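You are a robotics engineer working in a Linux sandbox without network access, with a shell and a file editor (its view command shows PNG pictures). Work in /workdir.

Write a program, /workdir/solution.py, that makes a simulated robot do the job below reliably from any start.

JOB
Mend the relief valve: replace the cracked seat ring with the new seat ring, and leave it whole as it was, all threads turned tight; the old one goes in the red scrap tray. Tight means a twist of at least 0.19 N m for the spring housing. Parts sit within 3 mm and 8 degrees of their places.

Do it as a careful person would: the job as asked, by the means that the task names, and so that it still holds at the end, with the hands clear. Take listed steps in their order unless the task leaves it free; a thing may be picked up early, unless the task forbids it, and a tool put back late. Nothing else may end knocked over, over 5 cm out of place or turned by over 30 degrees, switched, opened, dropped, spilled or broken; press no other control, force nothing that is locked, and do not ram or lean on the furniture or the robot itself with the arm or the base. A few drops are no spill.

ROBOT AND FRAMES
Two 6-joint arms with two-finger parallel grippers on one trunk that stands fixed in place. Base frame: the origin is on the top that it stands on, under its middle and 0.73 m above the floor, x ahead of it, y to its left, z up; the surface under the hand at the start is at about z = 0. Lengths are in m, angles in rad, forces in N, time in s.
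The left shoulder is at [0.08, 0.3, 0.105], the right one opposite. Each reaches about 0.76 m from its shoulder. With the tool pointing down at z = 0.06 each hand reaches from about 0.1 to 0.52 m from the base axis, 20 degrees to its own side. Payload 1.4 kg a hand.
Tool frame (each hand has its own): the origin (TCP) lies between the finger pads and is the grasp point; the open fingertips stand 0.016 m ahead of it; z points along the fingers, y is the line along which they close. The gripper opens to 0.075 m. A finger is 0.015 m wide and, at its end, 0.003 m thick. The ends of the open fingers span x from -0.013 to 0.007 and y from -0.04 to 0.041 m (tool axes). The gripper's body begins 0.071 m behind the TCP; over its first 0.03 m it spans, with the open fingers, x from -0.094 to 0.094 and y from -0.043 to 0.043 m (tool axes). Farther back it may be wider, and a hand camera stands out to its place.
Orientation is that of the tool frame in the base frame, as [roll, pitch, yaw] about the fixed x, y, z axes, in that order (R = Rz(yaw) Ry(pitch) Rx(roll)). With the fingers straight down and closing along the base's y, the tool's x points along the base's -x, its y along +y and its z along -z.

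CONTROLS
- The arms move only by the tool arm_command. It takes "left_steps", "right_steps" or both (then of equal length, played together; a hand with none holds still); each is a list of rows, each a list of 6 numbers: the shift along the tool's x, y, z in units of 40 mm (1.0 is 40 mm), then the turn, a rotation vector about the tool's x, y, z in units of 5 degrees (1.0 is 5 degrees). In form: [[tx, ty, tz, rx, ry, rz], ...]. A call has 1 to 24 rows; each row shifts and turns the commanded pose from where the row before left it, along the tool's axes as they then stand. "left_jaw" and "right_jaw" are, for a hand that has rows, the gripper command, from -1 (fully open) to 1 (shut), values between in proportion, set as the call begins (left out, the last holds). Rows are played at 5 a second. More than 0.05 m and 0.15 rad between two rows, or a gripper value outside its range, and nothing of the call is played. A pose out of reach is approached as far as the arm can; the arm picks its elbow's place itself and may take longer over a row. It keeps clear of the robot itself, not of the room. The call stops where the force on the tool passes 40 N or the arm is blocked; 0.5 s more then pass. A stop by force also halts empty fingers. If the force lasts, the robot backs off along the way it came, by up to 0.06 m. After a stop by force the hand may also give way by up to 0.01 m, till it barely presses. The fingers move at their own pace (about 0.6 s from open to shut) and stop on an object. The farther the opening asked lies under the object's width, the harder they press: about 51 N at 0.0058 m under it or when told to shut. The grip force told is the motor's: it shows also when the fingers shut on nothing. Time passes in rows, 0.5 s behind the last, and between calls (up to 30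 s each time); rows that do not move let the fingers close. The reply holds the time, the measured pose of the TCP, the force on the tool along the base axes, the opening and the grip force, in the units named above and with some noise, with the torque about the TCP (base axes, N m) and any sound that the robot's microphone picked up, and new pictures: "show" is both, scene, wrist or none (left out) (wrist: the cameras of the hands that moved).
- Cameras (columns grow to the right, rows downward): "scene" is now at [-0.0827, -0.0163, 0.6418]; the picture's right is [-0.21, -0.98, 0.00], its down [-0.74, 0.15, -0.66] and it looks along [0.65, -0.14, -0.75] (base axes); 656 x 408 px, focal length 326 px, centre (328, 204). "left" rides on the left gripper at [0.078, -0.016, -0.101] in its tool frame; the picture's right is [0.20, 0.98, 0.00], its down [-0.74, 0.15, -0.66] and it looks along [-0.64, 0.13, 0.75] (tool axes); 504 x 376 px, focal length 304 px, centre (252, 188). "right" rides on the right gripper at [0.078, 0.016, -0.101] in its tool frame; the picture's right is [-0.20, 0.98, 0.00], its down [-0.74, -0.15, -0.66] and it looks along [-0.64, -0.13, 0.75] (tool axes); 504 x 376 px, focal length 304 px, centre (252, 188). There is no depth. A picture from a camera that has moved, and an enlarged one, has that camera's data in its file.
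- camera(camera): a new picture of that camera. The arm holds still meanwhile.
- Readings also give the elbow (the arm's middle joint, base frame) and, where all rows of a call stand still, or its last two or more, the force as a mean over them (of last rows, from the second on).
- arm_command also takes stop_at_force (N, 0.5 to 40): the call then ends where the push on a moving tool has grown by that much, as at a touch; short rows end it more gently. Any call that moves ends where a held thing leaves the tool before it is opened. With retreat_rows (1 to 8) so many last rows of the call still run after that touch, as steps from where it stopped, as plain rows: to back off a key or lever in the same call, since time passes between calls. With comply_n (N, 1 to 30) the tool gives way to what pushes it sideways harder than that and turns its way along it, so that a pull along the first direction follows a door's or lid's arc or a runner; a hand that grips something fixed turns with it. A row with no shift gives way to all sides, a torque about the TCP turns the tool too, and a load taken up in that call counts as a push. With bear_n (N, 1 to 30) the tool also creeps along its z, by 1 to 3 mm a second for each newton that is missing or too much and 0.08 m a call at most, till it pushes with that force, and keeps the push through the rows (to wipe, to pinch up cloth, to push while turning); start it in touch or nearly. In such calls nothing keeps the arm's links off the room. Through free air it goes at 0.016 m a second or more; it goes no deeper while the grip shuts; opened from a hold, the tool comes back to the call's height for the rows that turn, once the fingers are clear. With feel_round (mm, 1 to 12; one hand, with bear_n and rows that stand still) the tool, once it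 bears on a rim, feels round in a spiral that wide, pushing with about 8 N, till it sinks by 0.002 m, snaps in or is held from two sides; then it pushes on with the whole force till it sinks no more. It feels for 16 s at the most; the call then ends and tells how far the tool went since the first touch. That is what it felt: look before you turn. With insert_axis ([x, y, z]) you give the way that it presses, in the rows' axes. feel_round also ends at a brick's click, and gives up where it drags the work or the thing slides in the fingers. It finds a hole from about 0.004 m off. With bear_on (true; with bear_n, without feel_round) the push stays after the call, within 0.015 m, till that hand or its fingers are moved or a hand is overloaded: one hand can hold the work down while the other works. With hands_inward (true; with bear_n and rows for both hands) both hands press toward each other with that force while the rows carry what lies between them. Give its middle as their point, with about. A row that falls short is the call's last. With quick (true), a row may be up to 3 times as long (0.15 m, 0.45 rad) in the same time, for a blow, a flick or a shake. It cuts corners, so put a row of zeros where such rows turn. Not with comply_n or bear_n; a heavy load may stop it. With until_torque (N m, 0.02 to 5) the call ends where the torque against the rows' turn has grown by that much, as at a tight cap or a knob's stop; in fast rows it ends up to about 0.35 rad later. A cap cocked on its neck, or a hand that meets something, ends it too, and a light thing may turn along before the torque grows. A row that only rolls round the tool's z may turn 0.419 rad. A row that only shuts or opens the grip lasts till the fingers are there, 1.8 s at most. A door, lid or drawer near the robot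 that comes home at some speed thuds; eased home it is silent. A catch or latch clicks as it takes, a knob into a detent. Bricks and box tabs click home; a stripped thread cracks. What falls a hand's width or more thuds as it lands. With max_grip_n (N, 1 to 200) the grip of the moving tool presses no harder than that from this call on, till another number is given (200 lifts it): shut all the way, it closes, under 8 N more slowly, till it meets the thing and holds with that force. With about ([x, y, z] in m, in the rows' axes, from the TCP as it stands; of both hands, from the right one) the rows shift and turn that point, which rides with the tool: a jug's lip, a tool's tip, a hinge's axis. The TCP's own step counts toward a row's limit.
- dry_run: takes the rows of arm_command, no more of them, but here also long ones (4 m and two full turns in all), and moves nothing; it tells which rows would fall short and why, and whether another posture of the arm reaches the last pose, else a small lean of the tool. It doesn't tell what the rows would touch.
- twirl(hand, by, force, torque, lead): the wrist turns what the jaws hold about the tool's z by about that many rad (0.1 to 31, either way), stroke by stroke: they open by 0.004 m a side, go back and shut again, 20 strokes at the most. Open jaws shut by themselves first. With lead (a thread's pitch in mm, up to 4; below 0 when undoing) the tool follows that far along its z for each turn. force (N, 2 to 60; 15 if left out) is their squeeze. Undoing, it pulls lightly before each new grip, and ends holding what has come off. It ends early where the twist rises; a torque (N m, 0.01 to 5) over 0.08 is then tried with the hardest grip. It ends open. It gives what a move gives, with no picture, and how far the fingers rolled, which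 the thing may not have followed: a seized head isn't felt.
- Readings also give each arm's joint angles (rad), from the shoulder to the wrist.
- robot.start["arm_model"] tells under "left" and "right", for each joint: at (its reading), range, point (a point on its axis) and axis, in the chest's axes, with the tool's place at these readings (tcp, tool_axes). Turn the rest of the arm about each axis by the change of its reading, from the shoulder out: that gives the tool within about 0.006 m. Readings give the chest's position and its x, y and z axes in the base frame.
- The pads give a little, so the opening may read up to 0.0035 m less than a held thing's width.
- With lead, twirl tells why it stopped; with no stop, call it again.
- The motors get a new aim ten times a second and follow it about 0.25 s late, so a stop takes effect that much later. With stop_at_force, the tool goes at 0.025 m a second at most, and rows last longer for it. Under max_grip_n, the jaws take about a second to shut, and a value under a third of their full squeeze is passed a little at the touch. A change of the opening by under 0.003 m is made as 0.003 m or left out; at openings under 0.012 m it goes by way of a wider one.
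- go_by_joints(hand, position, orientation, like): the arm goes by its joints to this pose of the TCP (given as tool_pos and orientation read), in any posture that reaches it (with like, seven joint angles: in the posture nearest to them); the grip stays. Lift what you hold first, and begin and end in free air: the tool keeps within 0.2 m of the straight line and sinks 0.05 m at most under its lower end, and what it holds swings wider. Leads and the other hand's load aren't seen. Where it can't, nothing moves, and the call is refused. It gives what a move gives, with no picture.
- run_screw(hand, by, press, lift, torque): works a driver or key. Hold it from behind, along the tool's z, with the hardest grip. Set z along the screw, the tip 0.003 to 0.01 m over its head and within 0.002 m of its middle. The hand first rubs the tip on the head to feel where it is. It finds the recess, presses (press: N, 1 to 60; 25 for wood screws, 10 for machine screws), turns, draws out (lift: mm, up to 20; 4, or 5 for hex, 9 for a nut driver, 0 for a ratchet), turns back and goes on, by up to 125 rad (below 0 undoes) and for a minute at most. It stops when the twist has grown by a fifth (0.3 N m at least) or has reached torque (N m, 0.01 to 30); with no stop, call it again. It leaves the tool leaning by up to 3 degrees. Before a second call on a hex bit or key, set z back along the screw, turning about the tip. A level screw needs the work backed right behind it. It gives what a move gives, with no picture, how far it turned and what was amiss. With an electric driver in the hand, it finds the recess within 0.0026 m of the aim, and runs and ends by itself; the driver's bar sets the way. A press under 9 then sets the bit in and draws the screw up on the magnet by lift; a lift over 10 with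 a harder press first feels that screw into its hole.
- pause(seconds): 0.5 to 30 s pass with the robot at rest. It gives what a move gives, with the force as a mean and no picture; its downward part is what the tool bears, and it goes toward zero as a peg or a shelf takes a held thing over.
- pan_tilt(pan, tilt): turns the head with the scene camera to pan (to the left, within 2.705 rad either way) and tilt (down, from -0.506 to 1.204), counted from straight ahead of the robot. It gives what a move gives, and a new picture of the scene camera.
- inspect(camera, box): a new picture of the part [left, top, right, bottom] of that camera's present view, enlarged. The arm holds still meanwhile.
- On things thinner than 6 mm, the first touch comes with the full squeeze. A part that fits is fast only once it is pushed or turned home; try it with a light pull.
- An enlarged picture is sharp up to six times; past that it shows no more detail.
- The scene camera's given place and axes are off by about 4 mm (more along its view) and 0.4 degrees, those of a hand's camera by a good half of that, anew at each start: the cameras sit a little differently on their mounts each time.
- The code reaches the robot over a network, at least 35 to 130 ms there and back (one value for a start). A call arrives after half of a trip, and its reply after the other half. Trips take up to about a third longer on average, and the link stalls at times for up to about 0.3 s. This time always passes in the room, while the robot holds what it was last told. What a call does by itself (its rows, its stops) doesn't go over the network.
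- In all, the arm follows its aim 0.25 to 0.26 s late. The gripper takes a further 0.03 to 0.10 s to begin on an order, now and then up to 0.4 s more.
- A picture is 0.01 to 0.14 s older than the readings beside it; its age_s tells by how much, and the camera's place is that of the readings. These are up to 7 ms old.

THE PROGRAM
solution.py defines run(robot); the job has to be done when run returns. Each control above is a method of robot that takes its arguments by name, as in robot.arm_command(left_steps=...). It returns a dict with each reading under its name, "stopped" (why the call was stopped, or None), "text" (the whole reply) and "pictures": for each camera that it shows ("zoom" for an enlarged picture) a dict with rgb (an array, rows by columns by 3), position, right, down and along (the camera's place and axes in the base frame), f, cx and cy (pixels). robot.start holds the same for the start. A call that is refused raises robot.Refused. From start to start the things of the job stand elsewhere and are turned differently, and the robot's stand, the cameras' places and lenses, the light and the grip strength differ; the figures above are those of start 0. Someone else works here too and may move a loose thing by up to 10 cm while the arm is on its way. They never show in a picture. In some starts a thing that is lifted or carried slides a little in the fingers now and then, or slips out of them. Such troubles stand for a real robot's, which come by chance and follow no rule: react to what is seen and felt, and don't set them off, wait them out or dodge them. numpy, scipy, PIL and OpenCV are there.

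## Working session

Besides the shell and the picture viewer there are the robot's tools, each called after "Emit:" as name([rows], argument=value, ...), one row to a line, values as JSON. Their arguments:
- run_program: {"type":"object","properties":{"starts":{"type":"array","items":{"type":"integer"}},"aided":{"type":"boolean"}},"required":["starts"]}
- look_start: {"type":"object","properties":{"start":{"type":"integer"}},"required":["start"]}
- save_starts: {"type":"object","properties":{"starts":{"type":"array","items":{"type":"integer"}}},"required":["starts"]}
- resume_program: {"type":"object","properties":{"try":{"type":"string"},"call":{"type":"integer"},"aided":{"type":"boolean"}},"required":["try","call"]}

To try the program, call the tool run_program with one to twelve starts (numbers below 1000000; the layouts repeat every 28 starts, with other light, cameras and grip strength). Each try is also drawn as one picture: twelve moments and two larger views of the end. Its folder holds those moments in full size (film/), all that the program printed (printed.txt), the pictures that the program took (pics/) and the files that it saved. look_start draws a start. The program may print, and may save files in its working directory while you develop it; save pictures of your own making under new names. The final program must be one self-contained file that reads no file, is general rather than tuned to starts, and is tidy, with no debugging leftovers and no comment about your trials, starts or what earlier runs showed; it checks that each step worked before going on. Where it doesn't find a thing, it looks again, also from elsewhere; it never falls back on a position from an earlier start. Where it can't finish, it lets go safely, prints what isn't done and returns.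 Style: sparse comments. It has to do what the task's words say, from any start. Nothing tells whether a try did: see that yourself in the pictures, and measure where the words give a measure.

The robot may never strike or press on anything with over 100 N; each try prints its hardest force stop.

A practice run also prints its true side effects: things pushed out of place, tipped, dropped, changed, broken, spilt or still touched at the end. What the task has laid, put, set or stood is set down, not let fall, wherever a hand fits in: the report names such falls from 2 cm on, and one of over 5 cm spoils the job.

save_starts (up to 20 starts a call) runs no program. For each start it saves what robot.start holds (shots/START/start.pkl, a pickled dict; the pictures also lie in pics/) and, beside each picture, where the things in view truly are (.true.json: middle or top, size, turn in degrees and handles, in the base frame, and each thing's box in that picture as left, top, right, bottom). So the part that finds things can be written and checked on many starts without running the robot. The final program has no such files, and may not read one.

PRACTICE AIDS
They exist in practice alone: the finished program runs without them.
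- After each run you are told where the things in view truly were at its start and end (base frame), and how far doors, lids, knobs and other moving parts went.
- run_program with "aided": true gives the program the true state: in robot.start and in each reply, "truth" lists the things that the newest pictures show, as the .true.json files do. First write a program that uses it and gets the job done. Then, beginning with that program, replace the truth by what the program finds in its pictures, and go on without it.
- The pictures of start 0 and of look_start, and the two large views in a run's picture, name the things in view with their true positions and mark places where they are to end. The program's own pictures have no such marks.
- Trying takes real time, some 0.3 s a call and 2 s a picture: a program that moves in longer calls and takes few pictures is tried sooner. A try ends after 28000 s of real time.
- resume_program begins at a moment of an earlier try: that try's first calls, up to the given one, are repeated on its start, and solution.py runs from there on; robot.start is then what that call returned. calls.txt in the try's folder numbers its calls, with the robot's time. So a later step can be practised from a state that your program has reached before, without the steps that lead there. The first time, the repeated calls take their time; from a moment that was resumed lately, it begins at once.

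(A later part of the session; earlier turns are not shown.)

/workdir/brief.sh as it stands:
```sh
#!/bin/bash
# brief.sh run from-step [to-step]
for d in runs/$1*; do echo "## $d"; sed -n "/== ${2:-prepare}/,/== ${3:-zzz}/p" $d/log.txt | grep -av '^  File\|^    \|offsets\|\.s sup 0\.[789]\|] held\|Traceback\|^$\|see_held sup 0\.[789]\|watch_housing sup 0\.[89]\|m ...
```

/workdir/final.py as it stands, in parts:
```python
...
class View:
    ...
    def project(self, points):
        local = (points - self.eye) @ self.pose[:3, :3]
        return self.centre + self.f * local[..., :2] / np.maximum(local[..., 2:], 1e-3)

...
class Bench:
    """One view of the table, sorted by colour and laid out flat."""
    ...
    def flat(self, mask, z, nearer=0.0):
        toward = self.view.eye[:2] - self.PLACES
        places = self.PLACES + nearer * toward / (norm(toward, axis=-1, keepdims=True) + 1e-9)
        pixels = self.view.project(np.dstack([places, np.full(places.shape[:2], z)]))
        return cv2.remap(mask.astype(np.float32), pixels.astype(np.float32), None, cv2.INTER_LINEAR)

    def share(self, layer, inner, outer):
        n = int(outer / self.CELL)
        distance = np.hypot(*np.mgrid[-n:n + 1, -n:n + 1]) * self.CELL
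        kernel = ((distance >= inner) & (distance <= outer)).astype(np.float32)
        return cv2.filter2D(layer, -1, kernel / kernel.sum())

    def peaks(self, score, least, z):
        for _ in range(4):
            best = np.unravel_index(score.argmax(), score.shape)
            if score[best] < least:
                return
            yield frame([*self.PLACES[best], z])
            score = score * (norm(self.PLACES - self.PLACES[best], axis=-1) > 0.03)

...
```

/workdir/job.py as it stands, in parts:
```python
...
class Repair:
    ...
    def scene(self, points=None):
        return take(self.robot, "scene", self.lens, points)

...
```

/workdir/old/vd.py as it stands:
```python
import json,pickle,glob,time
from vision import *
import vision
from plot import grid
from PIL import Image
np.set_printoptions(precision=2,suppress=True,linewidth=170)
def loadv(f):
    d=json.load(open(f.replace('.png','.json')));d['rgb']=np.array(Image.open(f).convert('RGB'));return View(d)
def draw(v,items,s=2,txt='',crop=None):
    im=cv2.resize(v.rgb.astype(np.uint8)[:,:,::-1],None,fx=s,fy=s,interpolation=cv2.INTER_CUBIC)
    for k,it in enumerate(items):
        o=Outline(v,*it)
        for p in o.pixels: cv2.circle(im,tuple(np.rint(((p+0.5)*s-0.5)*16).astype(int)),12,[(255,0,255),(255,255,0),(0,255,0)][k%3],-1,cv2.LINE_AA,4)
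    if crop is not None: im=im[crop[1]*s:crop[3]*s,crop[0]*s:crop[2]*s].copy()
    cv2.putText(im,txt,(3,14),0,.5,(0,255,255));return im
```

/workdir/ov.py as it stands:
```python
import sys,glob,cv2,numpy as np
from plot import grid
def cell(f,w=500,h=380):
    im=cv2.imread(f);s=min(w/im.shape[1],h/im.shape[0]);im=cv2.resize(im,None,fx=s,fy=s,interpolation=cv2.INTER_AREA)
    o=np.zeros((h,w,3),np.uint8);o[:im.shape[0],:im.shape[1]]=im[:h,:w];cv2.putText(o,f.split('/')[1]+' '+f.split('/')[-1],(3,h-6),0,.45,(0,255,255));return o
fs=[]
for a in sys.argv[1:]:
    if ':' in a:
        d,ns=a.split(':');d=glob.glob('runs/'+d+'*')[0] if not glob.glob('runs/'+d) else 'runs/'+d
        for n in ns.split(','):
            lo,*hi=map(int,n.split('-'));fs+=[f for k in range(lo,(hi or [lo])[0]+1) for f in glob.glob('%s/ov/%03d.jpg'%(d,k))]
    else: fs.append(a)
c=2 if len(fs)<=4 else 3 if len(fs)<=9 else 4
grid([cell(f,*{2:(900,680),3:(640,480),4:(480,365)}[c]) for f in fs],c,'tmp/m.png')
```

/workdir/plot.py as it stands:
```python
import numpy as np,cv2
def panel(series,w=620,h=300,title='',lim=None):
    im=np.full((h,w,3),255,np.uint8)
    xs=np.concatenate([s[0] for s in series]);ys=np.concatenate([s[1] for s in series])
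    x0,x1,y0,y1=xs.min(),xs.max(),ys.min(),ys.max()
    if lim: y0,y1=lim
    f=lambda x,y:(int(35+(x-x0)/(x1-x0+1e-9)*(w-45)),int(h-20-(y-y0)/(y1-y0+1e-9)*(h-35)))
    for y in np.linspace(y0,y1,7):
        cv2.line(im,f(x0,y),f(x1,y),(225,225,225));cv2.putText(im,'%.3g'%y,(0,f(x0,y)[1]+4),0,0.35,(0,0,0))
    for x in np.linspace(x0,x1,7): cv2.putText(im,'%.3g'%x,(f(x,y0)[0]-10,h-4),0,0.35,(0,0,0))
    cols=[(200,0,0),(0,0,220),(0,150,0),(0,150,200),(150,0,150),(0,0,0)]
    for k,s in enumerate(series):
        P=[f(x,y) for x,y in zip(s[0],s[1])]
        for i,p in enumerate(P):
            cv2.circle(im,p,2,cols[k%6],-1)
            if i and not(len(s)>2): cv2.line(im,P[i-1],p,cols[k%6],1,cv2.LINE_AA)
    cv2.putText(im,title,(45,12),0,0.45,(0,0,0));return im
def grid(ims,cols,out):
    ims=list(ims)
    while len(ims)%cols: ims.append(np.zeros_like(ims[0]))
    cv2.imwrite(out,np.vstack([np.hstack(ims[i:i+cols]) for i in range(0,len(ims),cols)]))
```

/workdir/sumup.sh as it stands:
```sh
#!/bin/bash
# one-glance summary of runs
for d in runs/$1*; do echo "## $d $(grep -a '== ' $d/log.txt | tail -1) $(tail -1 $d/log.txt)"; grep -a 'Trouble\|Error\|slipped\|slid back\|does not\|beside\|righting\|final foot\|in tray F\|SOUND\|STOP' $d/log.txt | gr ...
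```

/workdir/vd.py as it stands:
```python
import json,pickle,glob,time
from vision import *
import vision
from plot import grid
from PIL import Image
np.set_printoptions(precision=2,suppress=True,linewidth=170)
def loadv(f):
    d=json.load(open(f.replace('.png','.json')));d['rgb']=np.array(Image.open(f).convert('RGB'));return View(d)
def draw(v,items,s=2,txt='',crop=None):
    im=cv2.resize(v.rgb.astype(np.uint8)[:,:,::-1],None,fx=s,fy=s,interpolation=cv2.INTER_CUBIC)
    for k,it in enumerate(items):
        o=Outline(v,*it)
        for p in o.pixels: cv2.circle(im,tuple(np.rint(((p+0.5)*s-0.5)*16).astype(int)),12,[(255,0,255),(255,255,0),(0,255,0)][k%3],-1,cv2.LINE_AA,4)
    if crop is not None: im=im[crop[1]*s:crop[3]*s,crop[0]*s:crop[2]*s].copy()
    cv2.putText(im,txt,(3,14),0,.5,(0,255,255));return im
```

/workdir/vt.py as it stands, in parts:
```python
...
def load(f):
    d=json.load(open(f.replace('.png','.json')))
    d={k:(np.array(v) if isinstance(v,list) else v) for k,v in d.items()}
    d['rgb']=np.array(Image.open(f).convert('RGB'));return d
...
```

```bash
cd /workdir; ./sumup.sh 036; ./brief.sh 036_start7 fit_housing | tail -30; ./brief.sh 036_start9 fit_new_ring | tail -70
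```

```text
## runs/036_start1 [294 388] == screw_on [353 570] end
[353 570] final foot 48.8
## runs/036_start10 [233 348] == screw_on [286 543] end
[286 543] final foot 51.0
## runs/036_start11 [268 392] == screw_on [319 572] end
[319 572] final foot 49.2
## runs/036_start12 [239 349] == screw_on [288 524] end
[288 524] final foot 50.1
## runs/036_start13 [263 370] == screw_on [312 546] end
[312 546] final foot 50.3
## runs/036_start3 [278 402] == screw_on [343 598] end
[343 598] final foot 49.3
## runs/036_start4 [237 364] == screw_on [286 544] end
[286 544] final foot 48.8
## runs/036_start5 [288 392] == screw_on [346 577] end
[346 577] final foot 50.0
## runs/036_start6 [302 426] == screw_on [365 616] end
[365 616] final foot 49.6
## runs/036_start7     self.transfer(self.main, CASE, self.put_housing_on, lambda: CASE in self.fitted and self.foot == THREAD_START) [239 364] end
motion.Trouble: the spring housing is lost
## runs/036_start8 [288 376] == screw_on [350 583] end
[350 583] final foot 49.5
## runs/036_start9 [143 257] == fit_new_ring [220 309] end
motion.Trouble: the new seat ring does not go into its place
## runs/036_start7
[223 342] == fit_housing
motion.Trouble: the spring housing is lost
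[239 364] end
## runs/036_start9
[143 257] == fit_new_ring
[145 257]   fit026 find sup 0.84 [-0.6 -0.4 -0.2  0.   0.   0. ]
[147 260] choose [ 0.44  0.04 -0.  ] swing -0.80 lean 0.45 merit 1.0
[150 265]   fit027 close_in sup 0.81 [-0.2 -2.   2.2  0.   0.   0. ]
[152 267]   fit028 close_in sup 0.78 [-0.9  0.6 -1.3  0.   0.   0. ]
[154 268]   fit029 close_in sup 0.75 [-0.4  0.2 -0.3  0.   0.   0. ]
[161 275] lift risen 9.9 slid [-0.16  0.    0.2   1.69 -5.04 -1.41] op 24.1
[165 280]   fit032 see_held sup 0.49 [ 0.6 -0.  -0.   8.3 -9.5 -0. ]
[165 280]   fit033 see_held sup 0.42 [ -0.1   0.9   9.8 107.7 -99.1   0.2]
[169 282]   fit036 see_held sup 0.59 [-0.2 -0.1  0.3  7.7 -8.4 -0. ]
[169 282]   fit037 see_held sup 0.42 [  -1.3    0.1   10.6  108.5 -101.3   -0.2]
[169 282] miss [-0.66 -0.61 -0.16]
[174 285]   fit039 see_held sup 0.64 [-0.1 -0.   0.   1.8 -2.6 -0. ]
[174 285]   fit040 see_held sup 0.65 [ 0.   0.1  8.   3.1 -4.  -0. ]
[174 285] miss [0.76 0.19 0.25]
[177 287]   fit042 see_held sup 0.60 [ 0.3 -0.1  0.  -3.6  4.1  0. ]
[177 287]   fit043 see_held sup 0.42 [ -0.2   0.9   9.7  90.8 -81.1   0.6]
[177 287] down [1.23 0.4  4.46]
[180 288]   fit045 see_held sup 0.61 [-0.  -0.  -0.2 -1.4  1.2  0. ]
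[180 288]   fit046 see_held sup 0.61 [-0.  -0.   7.8 -2.7  1.6  0. ]
[180 288] miss [-1.41 -0.78 -3.72]
[187 292]   fit048 see_held sup 0.65 [ 0.1  0.  -0.  -0.5  0.7  0. ]
[187 292]   fit049 see_held sup 0.49 [ -0.4   0.9   9.6  94.5 -84.7   0.5]
[187 292] miss [ 0.97  0.34 -1.01]
[191 294]   fit051 see_held sup 0.62 [ 0.3 -0.   0.1  1.   0.2  0. ]
[191 294]   fit052 see_held sup 0.46 [ -0.1   0.9   9.8 100.6 -92.4   0.2]
[191 294] miss [ 0.53 -0.39 -1.01]
[194 296]   fit054 see_held sup 0.59 [ 0.1 -0.  -0.  -0.6  0.5  0. ]
[194 296]   fit055 see_held sup 0.40 [ -0.3   1.    9.5  95.7 -85.9   0.2]
[194 296] down [0.54 0.19 3.9 ]
[197 297]   fit057 see_held sup 0.60 [-0.2  0.5  0.  -0.7 -1.5 -0. ]
[197 297]   fit058 see_held sup 0.59 [-0.2  0.5  8.   0.1 -2.  -0. ]
[197 297] miss [-0.64 -0.16 -4.4 ]
[200 299]   fit060 see_held sup 0.59 [ 0.  -0.  -0.  -1.1  0.7  0. ]
[200 299]   fit061 see_held sup 0.59 [ 0.  -0.   8.  -2.1  1.4  0. ]
[200 299] down [ 0.16 -0.    3.56]
[203 300]   fit063 see_held sup 0.59 [ 0.1 -0.  -0.  -0.2  0.6  0. ]
[203 300]   fit064 see_held sup 0.59 [ 0.2  0.   7.9 -0.1 -0.3 -0. ]
[203 300] miss [-1.2  -1.29 -5.16]
[206 302]   fit066 see_held sup 0.58 [ 0.1  0.1 -0.   1.2 -0.1  0. ]
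[206 302]   fit067 see_held sup 0.37 [   0.4    1.6    9.8  165.1 -153.1   -1. ]
[206 302] miss [ 0.27  0.27 -1.54]
[209 303]   fit069 see_held sup 0.60 [ 0.3 -0.2 -0.  -1.8  3.   0. ]
[209 303]   fit070 see_held sup 0.42 [  0.    0.9   9.4  92.6 -82.4  -0.1]
[209 303] down [1.03 0.16 4.33]
[212 304]   fit072 see_held sup 0.58 [ 0.1  0.1  0.  -0.5  0.3  0. ]
[212 304]   fit073 see_held sup 0.60 [ 0.1  0.2  8.  -0.6 -0.4 -0. ]
[212 304] miss [-0.78 -1.09 -4.36]
[217 307]   fit075 see_held sup 0.62 [ 0.1  0.3 -0.1 -0.3 -0.1 -0. ]
[217 307]   fit076 see_held sup 0.46 [ -0.2   1.4   9.3  93.5 -83.7  -0.1]
[217 307] miss [ 0.51  0.4  -1.6 ]
[220 309]   fit078 see_held sup 0.61 [ 0.1  0.  -0.  -1.4  1.8  0. ]
[220 309]   fit079 see_held sup 0.44 [ -0.3   1.    9.5  89.9 -82.1  -0.3]
[220 309] down [1.72 1.32 5.2 ]
motion.Trouble: the new seat ring does not go into its place
[220 309] end
```

View /workdir/runs/036_start7/film.png

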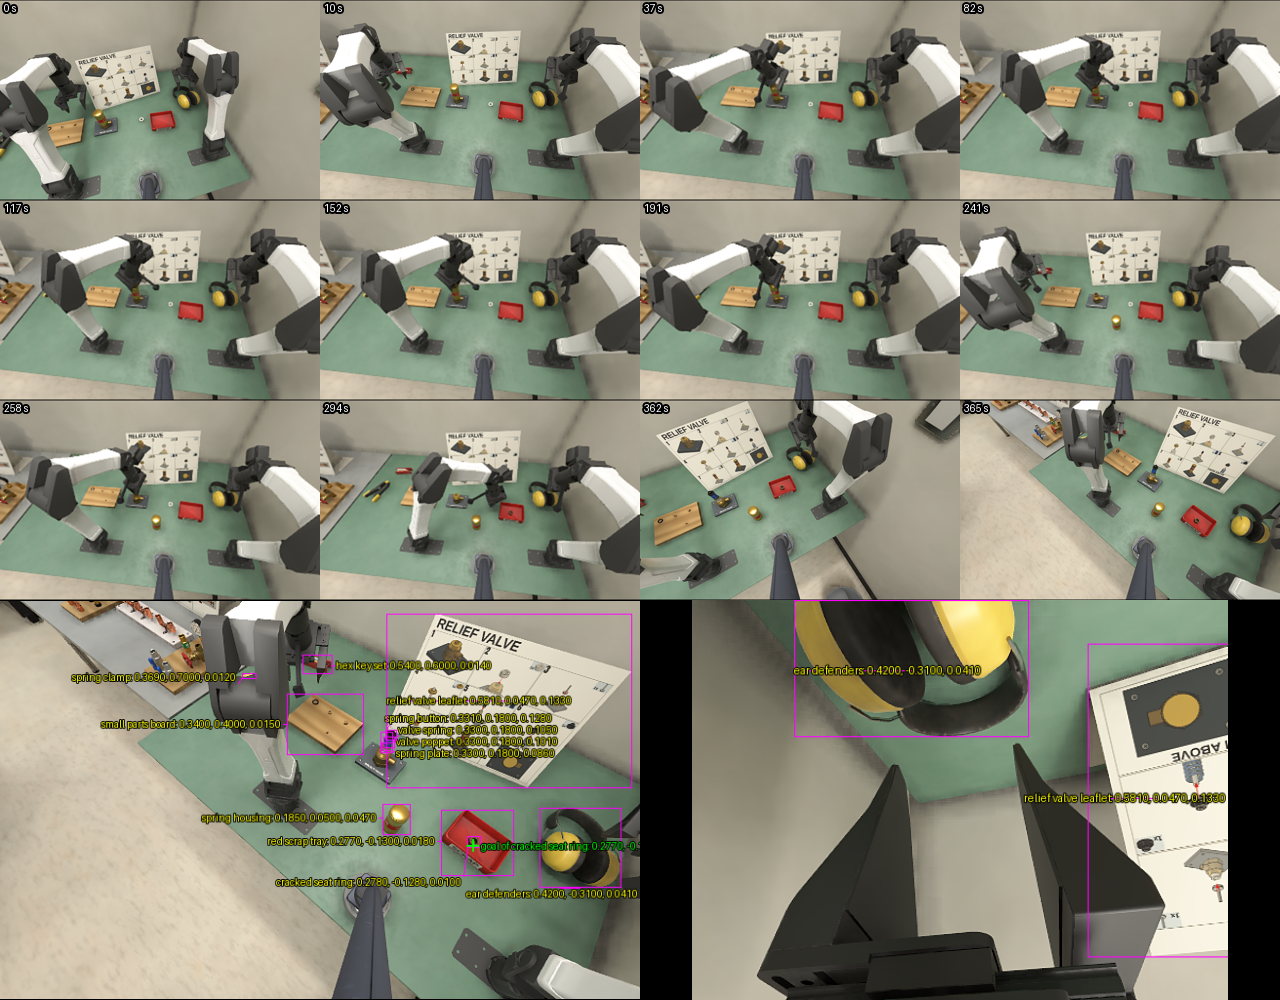

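```bash
cd /workdir && grep -a "held\|\.s sup" runs/036_start9/log.txt | sed -n '/\[15[0-9] /,$p' | head -30 | cut -c1-120; python ov.py 036_start9:29,31,32,41,42,58-60,78
```

```text
[159 273]   fit030 see_held sup 0.80 [  0.6   0.3   0.2  -2.7 -27.3  -0. ]
[159 273] held [ 1.94  0.1  18.73] axis [-0.41 -0.   -0.91] op 24.1
[161 275]   fit031 see_held sup 0.84 [ 0.2  0.1 -0.1 -2.4 -5.3 -0. ]
[161 275] held [ 1.79  0.1  18.93] axis [-0.41  0.   -0.91] op 24.1
[165 280]   fit032 see_held sup 0.49 [ 0.6 -0.  -0.   8.3 -9.5 -0. ]
[165 280]   fit033 see_held sup 0.42 [ -0.1   0.9   9.8 107.7 -99.1   0.2]
[165 280] held [ 1.79  0.1  18.93] axis [-0.41  0.   -0.91] op 24.1
[166 280]   fit034 sight_boss.s sup 0.89 [ 0.1 -0.  -0.1  0.3  1.6 -2.2]
[168 282]   fit035 sight_boss.s sup 0.87 [ 0.3 -0.3  0.3  0.6  0.7 -2.3]
[169 282]   fit036 see_held sup 0.59 [-0.2 -0.1  0.3  7.7 -8.4 -0. ]
[169 282]   fit037 see_held sup 0.42 [  -1.3    0.1   10.6  108.5 -101.3   -0.2]
[169 282] held [ 1.91  0.16 18.58] axis [-0.4   0.   -0.92] op 24.1
[173 285]   fit038 sight_boss.s sup 0.87 [-0.2  0.3  0.2  0.1 -0.1  0.6]
[174 285]   fit039 see_held sup 0.64 [-0.1 -0.   0.   1.8 -2.6 -0. ]
[174 285]   fit040 see_held sup 0.65 [ 0.   0.1  8.   3.1 -4.  -0. ]
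[174 285] held [ 1.9   0.18 18.52] axis [-0.4   0.   -0.92] op 24.1
[176 287]   fit041 sight_boss.s sup 0.88 [-0.6 -0.1 -0.9 -2.4  1.2  0.2]
[177 287]   fit042 see_held sup 0.60 [ 0.3 -0.1  0.  -3.6  4.1  0. ]
[177 287]   fit043 see_held sup 0.42 [ -0.2   0.9   9.7  90.8 -81.1   0.6]
[177 287] held [ 1.9   0.23 18.54] axis [-0.4   0.   -0.92] op 24.1
[179 288]   fit044 sight_boss.s sup 0.88 [ 0.9  0.2  1.3  2.4 -2.4 -1.4]
[180 288]   fit045 see_held sup 0.61 [-0.  -0.  -0.2 -1.4  1.2  0. ]
[180 288]   fit046 see_held sup 0.61 [-0.  -0.   7.8 -2.7  1.6  0. ]
[180 288] held [ 1.94  0.19 18.53] axis [-0.4   0.   -0.92] op 24.1
[186 292]   fit047 sight_boss.s sup 0.89 [-0.6  0.  -0.6 -0.8  1.6  0.5]
[187 292]   fit048 see_held sup 0.65 [ 0.1  0.  -0.  -0.5  0.7  0. ]
[187 292]   fit049 see_held sup 0.49 [ -0.4   0.9   9.6  94.5 -84.7   0.5]
[187 292] held [ 1.93  0.18 18.54] axis [-0.4   0.   -0.92] op 24.1
[190 294]   fit050 sight_boss.s sup 0.89 [ 0.4 -0.1  0.2  0.1 -0.6 -0.2]
[191 294]   fit051 see_held sup 0.62 [ 0.3 -0.   0.1  1.   0.2  0. ]
```

View /workdir/tmp/m.png

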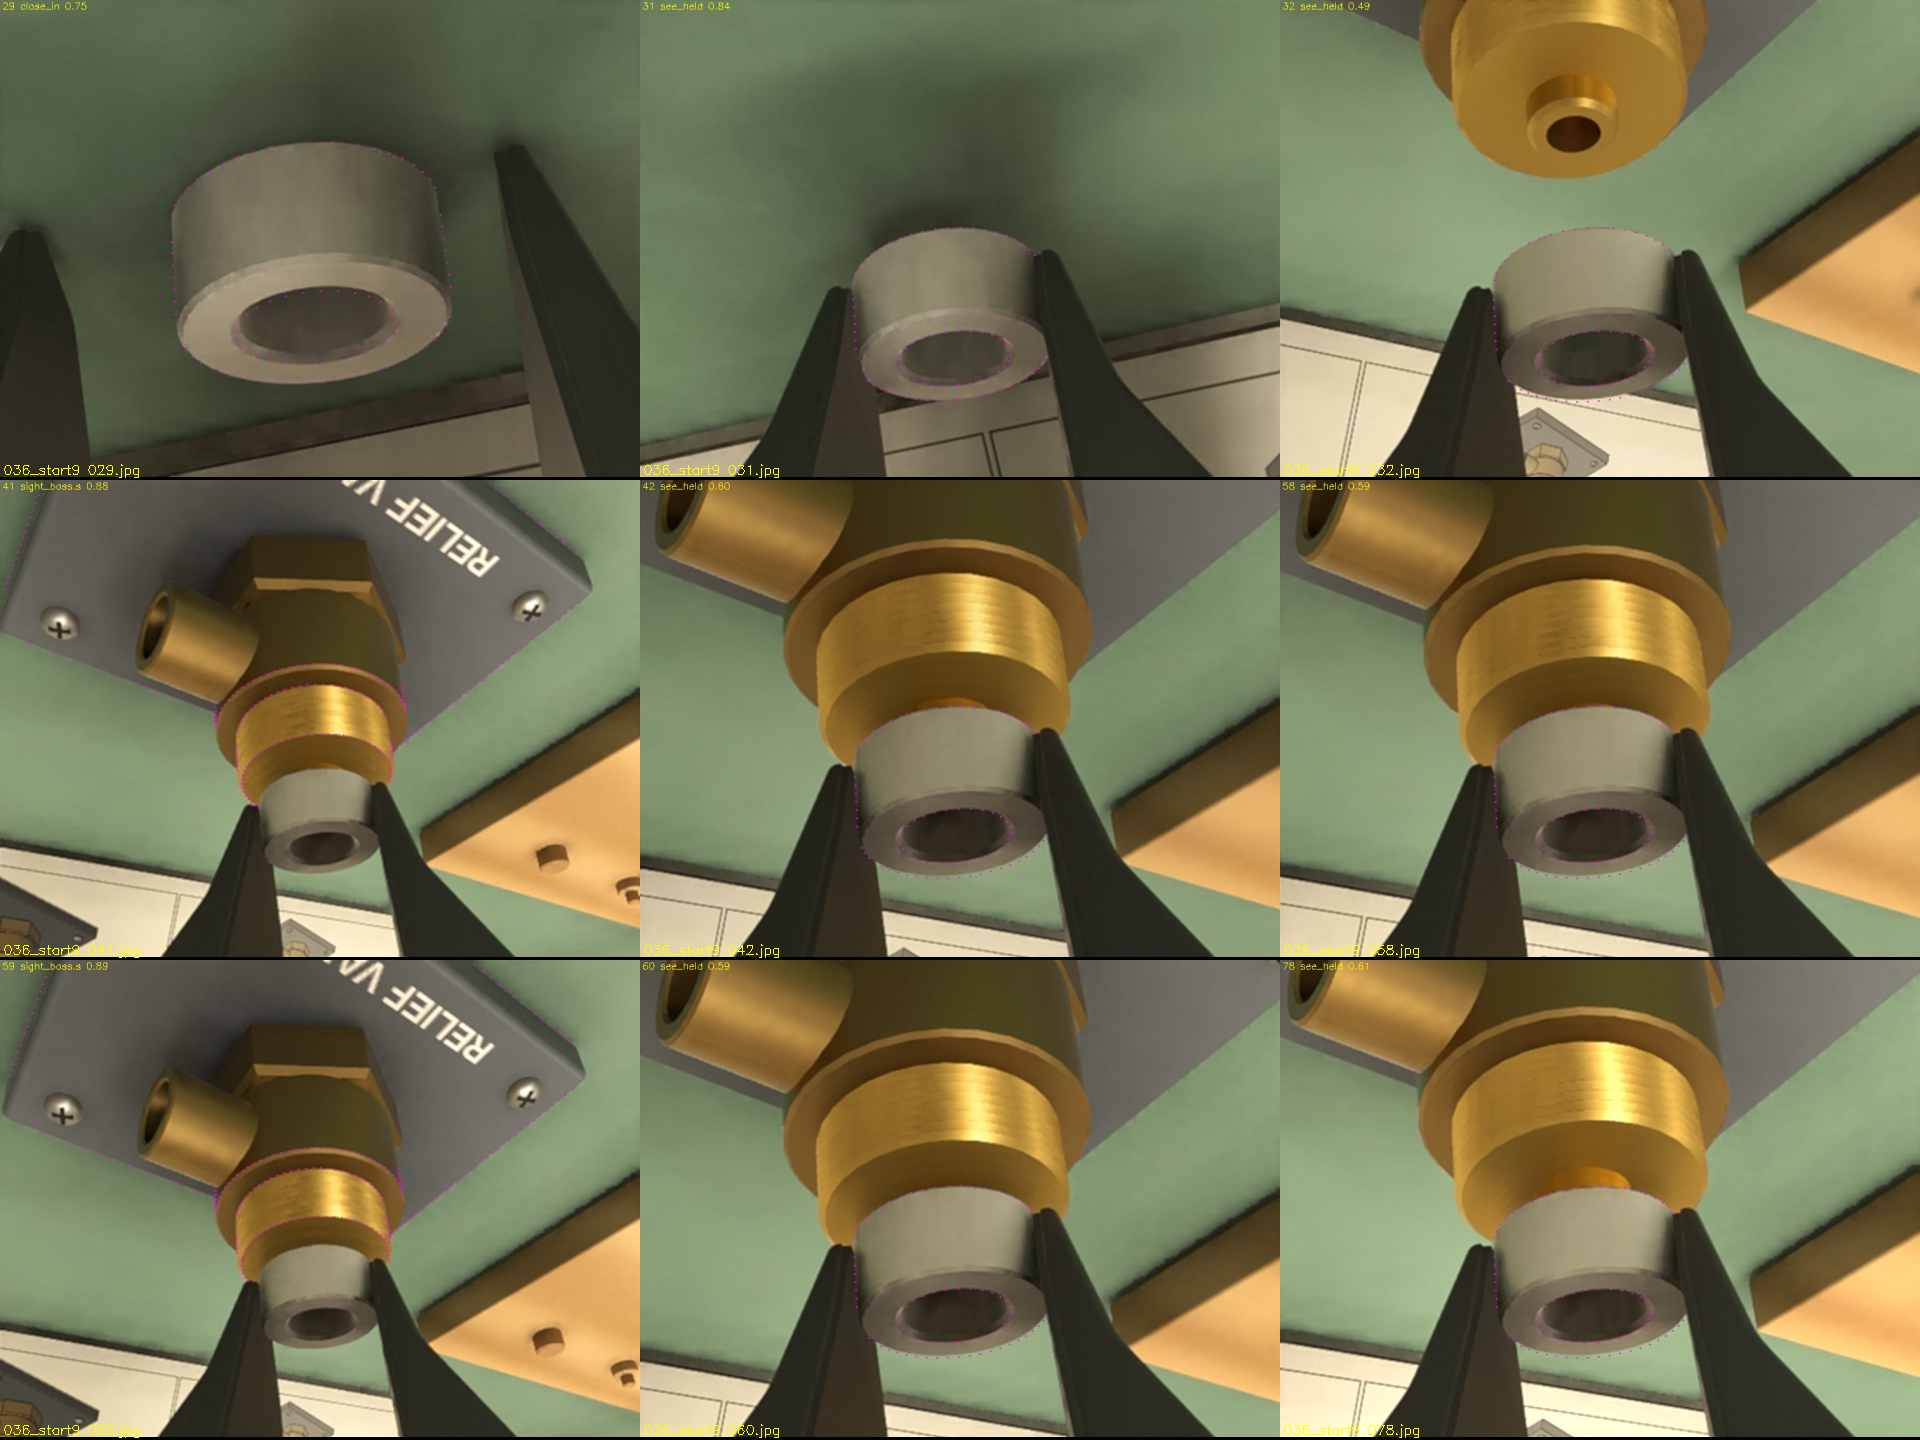

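```bash
cd /workdir && ls runs/036_start7/pics | tail -30 | grep png | tr '\n' ' '; cat > t_h.py <<'EOF'
from vd import *
from job import *
import sys
fs=sorted(glob.glob('runs/036_start7/pics/*.png'))[-7:]
ims=[]
for f in fs[:1]+fs[1:5:3]:
    v=loadv(f);b=Bench(v);p=v.project(np.array([0.185,0.05,0.05])).astype(int);print(f,p)
    m=np.dstack([b.pale,b.brass,b.red]).astype(np.uint8)*255
    for im in (v.rgb.astype(np.uint8)[:,:,::-1],m):
        im=cv2.copyMakeBorder(im,60,60,60,60,0)
        q=np.clip(p,0,v.size);ims.append(cv2.resize(im[q[1]:q[1]+120,q[0]:q[0]+120],(420,420),interpolation=cv2.INTER_NEAREST))
grid(ims,4,'tmp/m.png')
EOF
python t_h.py
```

```text
244_zoom.png 245_zoom.png 247_zoom.png 248_zoom.png 252_zoom.png 255_scene.png 258_left.png 260_left.png 262_left.png 263_zoom.png 265_left.png 267_scene.png 268_scene.png 269_scene.png 270_scene.png runs/036_start7/pics/262_left.png [228  95]
runs/036_start7/pics/263_zoom.png [303 233]
runs/036_start7/pics/268_scene.png [237 232]
```

View /workdir/tmp/m.png

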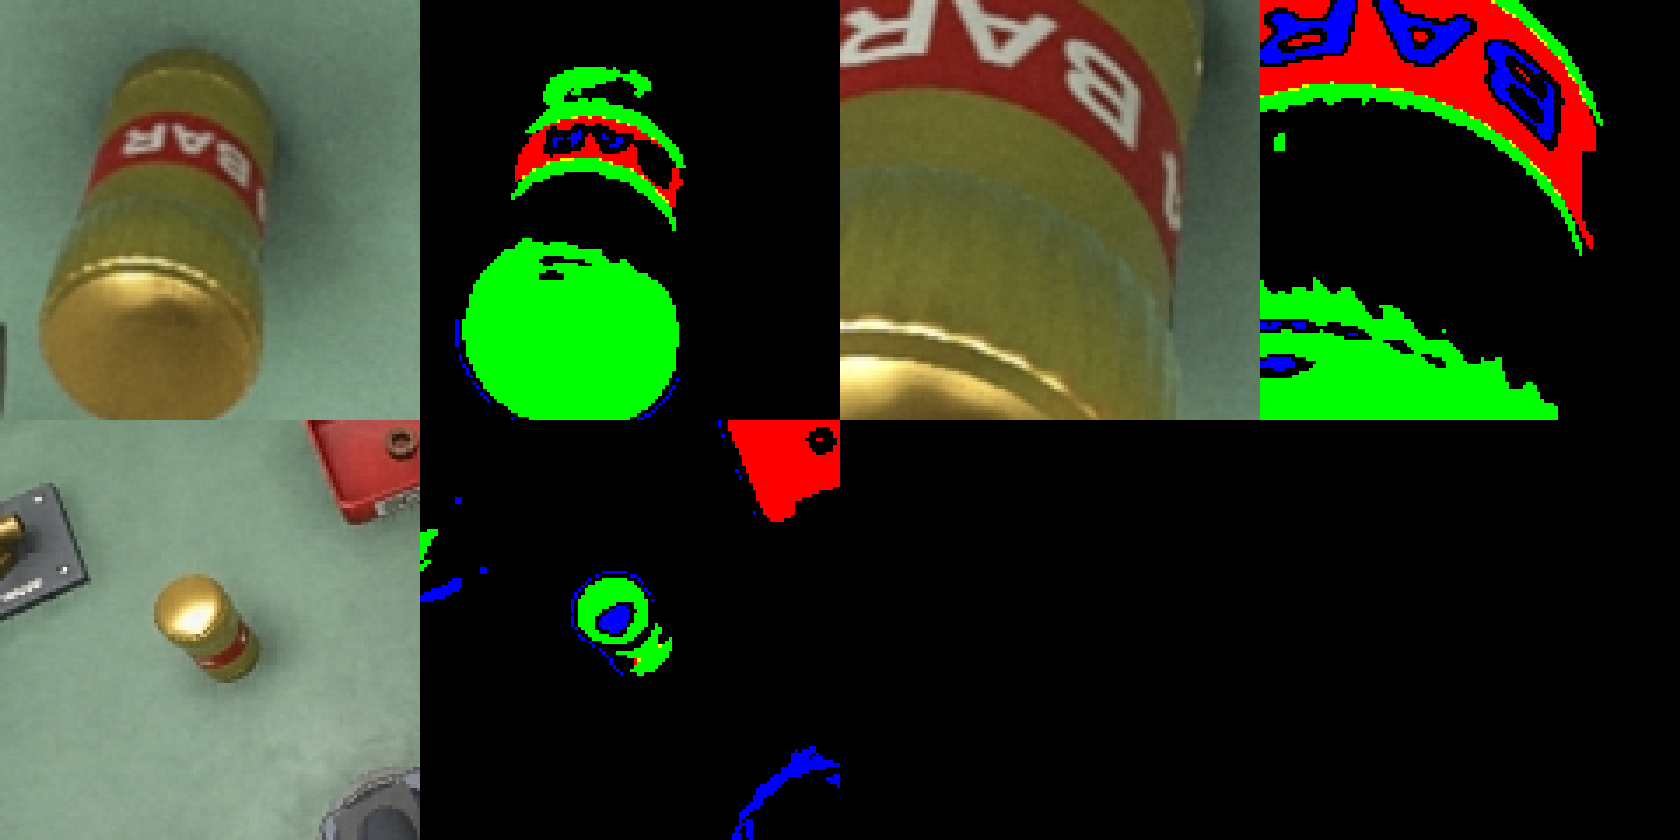

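```bash
cd /workdir && cat > mkset.py <<'EOF'
import glob,pickle,json,re,os,numpy as np,job
out=[]
for d in sorted(glob.glob('runs/03[46]_*')):
    try: J,n0=pickle.load(open(d+'/cp_remove_housing.pkl','rb'))
    except Exception as e: continue
    sc=sorted(glob.glob(d+'/pics/*_scene.png'))
    out.append(('valve',sc[1] if '000' in sc[0] else sc[0],J.valve[:3,3]))
    out+= [('valve',sc[0],J.valve[:3,3])]
    k=len(sc)
    for f in (sc[4],sc[-2]): out.append(('stand',f,J.parked[:3,3]))
for f in ('262_left','267_scene','269_scene'): out.append(('stand','runs/036_start7/pics/%s.png'%f,np.array([0.185,0.05,0])))
for s in range(14):
    f=glob.glob('shots/%d/pics/*scene.png'%s)[0];t=json.load(open(f.replace('.png','.true.json')))
    t=t if isinstance(t,list) else t['things']
    p=[x for x in t if x['name']=='spring housing'][0]['middle'];out.append(('valve',f,np.array([p[0],p[1],0])))
pickle.dump(out,open('hset.pkl','wb'));print(len(out))
EOF
python mkset.py; cat > t_h.py <<'EOF'
from vd import *
from job import *
def housings(self,z):
    foot,top=(self.flat(self.brass,z+h) for h in (0.008,0.088))
    label=self.share(self.flat(self.ruddy,z+0.041,0.02),0,0.008)
    return self.peaks(self.share(foot,0,0.014)*np.maximum(self.share(top,0.008,0.02)-self.share(top,0.028,0.04),0)*(0.3+label),0.03,z)
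for kind,f,p in pickle.load(open('hset.pkl','rb')):
    v=loadv(f);b=Bench(v)
    rgb = cv2.GaussianBlur(v.rgb, (0, 0), 0.8) + 6
    green = (rgb[..., 1] > 1.07 * rgb[..., 0]) & (rgb[..., 1] > 1.04 * rgb[..., 2]) & (rgb[..., 1] > 50)
    tone = np.log(rgb / np.median(rgb[green], 0));warm,cool=tone[...,0]-tone[...,1],tone[...,2]-tone[...,1]
    old=[norm(s[:2,3]-p[:2])*1e3 for s in b.housings(0.05*(kind=='valve'))]
    b.brass=(warm>0.1)&(cool<-0.25);b.ruddy=(warm>0.55)&(cool>-0.45)
    new=[norm(s[:2,3]-p[:2])*1e3 for s in housings(b,0.05*(kind=='valve'))]
    print(kind,f[5:-4].replace('/pics',''),np.round(old),np.round(new))
EOF
python t_h.py
```

```text
Traceback (most recent call last):
  File "/workdir/mkset.py", line 15, in <module>
    p=[x for x in t if x['name']=='spring housing'][0]['middle'];out.append(('valve',f,np.array([p[0],p[1],0])))
      ~~~~~~~~~~~~~~~~~~~~~~~~~~~~~~~~~~~~~~~~~~~~~~~~^^^^^^^^^^
KeyError: 'middle'
Traceback (most recent call last):
  File "/workdir/t_h.py", line 7, in <module>
    for kind,f,p in pickle.load(open('hset.pkl','rb')):
                                ~~~~^^^^^^^^^^^^^^^^^
FileNotFoundError: [Errno 2] No such file or directory: 'hset.pkl'
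```

```bash
cd /workdir && head -c 400 shots/0/pics/*scene.true.json; sed -i "s/p=\[x for x in t if x\['name'\]=='spring housing'\]\[0\]\['middle'\]/x=[x for x in t if x['name']=='spring housing'][0];p=[v for k,v in x.items() if k.startswith('middle') or k in('center','centre','pos','position')][0]/" mkset.py; python mkset.py && python t_h.py
```

```text
{"time_s": 0.0, "things": [{"name": "spring housing", "centre": [0.33, -0.02, 0.097], "size": [0.045, 0.045, 0.093], "yaw": -90.0, "tilt": 0, "foot_top_z": [0.05, 0.143], "box": [275, 207, 300, 249]}, {"name": "scrap", "top": [0.259, -0.209, 0.004], "size": [0.124, 0.094], "yaw": -99.0}, {"name": "small parts board", "centre": [0.34, 0.2, 0.015], "size": [0.2, 0.14, 0.03], "yaw": -90.0, "tilt": 0,77
valve 034_start0/001_scene [  8. 708.] [  3.  29. 133. 246.]
valve 034_start0/000_scene [2.] [  2.  31. 239. 231.]
stand 034_start0/156_scene [] [  5. 586. 517. 260.]
stand 034_start0/413_scene [] [  5. 587. 259. 230.]
valve 034_start2/001_scene [  3. 714.] [  2.  28. 722. 221.]
valve 034_start2/000_scene [  3. 712.] [  0.  30. 239. 728.]
stand 034_start2/116_scene [] [  3. 631. 562. 218.]
stand 034_start2/290_scene [71.] [ 60. 225.  28. 200.]
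valve 034_start6/001_scene [7.] [  0.  31. 430. 484.]
valve 034_start6/000_scene [8.] [  2.  32. 432. 171.]
stand 034_start6/125_scene [8.] [  2. 312. 292. 371.]
stand 034_start6/272_scene [8.] [  2. 312. 294. 341.]
valve 036_start1/001_scene [9.] [  1.  29. 427. 483.]
valve 036_start1/000_scene [1.] [  2.  32. 429. 485.]
stand 036_start1/129_scene [9.] [  2. 313. 380. 296.]
stand 036_start1/275_scene [9.] [  2. 313. 380. 291.]
valve 036_start10/001_scene [  6. 713.] [  2.  29.  83. 721.]
valve 036_start10/000_scene [5.] [  3.  27.  81. 245.]
stand 036_start10/113_scene [3.] [  4. 313. 383. 634.]
stand 036_start10/224_scene [3.] [  4. 383. 315. 377.]
valve 036_start11/001_scene [  7. 700.] [  4.  34. 716. 239.]
valve 036_start11/000_scene [  5. 702.] [  6.  37. 716. 666.]
stand 036_start11/009_scene [150.] [154. 916. 152. 884.]
stand 036_start11/245_scene [] [  2. 371. 305. 634.]
valve 036_start12/001_scene [  2. 708.] [  0.  31. 234. 685.]
valve 036_start12/000_scene [2.] [  5.  34. 183. 231.]
stand 036_start12/119_scene [] [  3. 584. 515. 225.]
stand 036_start12/224_scene [] [  3. 584. 229. 517.]
valve 036_start13/001_scene [  4. 711.] [  2.  31. 225. 727.]
valve 036_start13/000_scene [  3. 711.] [  1.  31. 720. 232.]
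stand 036_start13/116_scene [] [  3. 464. 531. 278.]
stand 036_start13/251_scene [] [  3. 531. 466. 271.]
valve 036_start3/001_scene [5.] [  1.  31. 430. 165.]
valve 036_start3/000_scene [2.] [  3.  33. 430. 486.]
stand 036_start3/127_scene [5.] [  2. 323. 382. 292.]
stand 036_start3/261_scene [5.] [  2. 323. 292. 380.]
valve 036_start4/001_scene [4.] [  0.  30. 671. 244.]
valve 036_start4/000_scene [2.] [  3.  32. 244. 642.]
stand 036_start4/113_scene [5.] [  2. 406. 339. 377.]
stand 036_start4/227_scene [5.] [  2. 406. 344. 377.]
valve 036_start5/001_scene [  3. 710.] [  2.  31. 231. 674.]
valve 036_start5/000_scene [6.] [  4.  33. 229. 125.]
stand 036_start5/125_scene [337.] [  1. 571. 502. 259.]
stand 036_start5/258_scene [] [  1. 571. 259. 505.]
valve 036_start6/001_scene [8.] [  0.  31. 428. 484.]
valve 036_start6/000_scene [8.] [  2.  32. 432. 171.]
stand 036_start6/126_scene [] [  2. 312. 347. 376.]
stand 036_start6/288_scene [7.] [  2. 312. 290. 359.]
valve 036_start7/001_scene [5.] [  1.  31. 432. 169.]
valve 036_start7/000_scene [5.] [  3.  34. 436. 174.]
stand 036_start7/129_scene [] [  4. 372. 392. 305.]
stand 036_start7/269_scene [] [  5. 367. 393. 306.]
valve 036_start8/001_scene [  3. 704.] [  1.  76.  30. 713.]
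valve 036_start8/000_scene [5.] [  1.  74.  30. 643.]
stand 036_start8/111_scene [] [  4. 543. 477. 255.]
stand 036_start8/271_scene [] [  4. 543. 481. 254.]
valve 036_start9/001_scene [  2. 704.] [  1.  31. 669. 243.]
valve 036_start9/000_scene [6.] [  3.  27. 230. 244.]
stand 036_start9/115_scene [] [  3.  86. 386. 319.]
stand 036_start9/171_scene [] [  3.  86. 386. 321.]
stand 036_start7/262_left [31.] [ 12. 425. 249. 187.]
stand 036_start7/267_scene [] [  5. 377. 388. 326.]
stand 036_start7/269_scene [] [  5. 370. 394. 307.]
valve /0/000_scene [6.] [  6.  24. 239. 232.]
valve /1/000_scene [12.] [ 10.  22. 428. 484.]
valve /2/000_scene [  4. 708.] [  4.  28. 235. 724.]
valve /3/000_scene [12.] [  8.  28. 420. 476.]
valve /4/000_scene [4.] [  3.  28. 244. 642.]
valve /5/000_scene [13.] [  8.  29. 222. 118.]
valve /6/000_scene [8.] [  3.  30. 432. 171.]
valve /7/000_scene [10.] [  6.  26. 432. 176.]
valve /8/000_scene [8.] [  6.  68.  36. 644.]
valve /9/000_scene [2.] [  6.  31. 237. 251.]
valve /10/000_scene [7.] [  4.  34.  74. 245.]
valve /11/000_scene [  7. 703.] [  8.  38. 717. 667.]
valve /12/000_scene [4.] [  3.  28. 182. 230.]
valve /13/000_scene [  4. 710.] [  2.  28. 719. 231.]
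```

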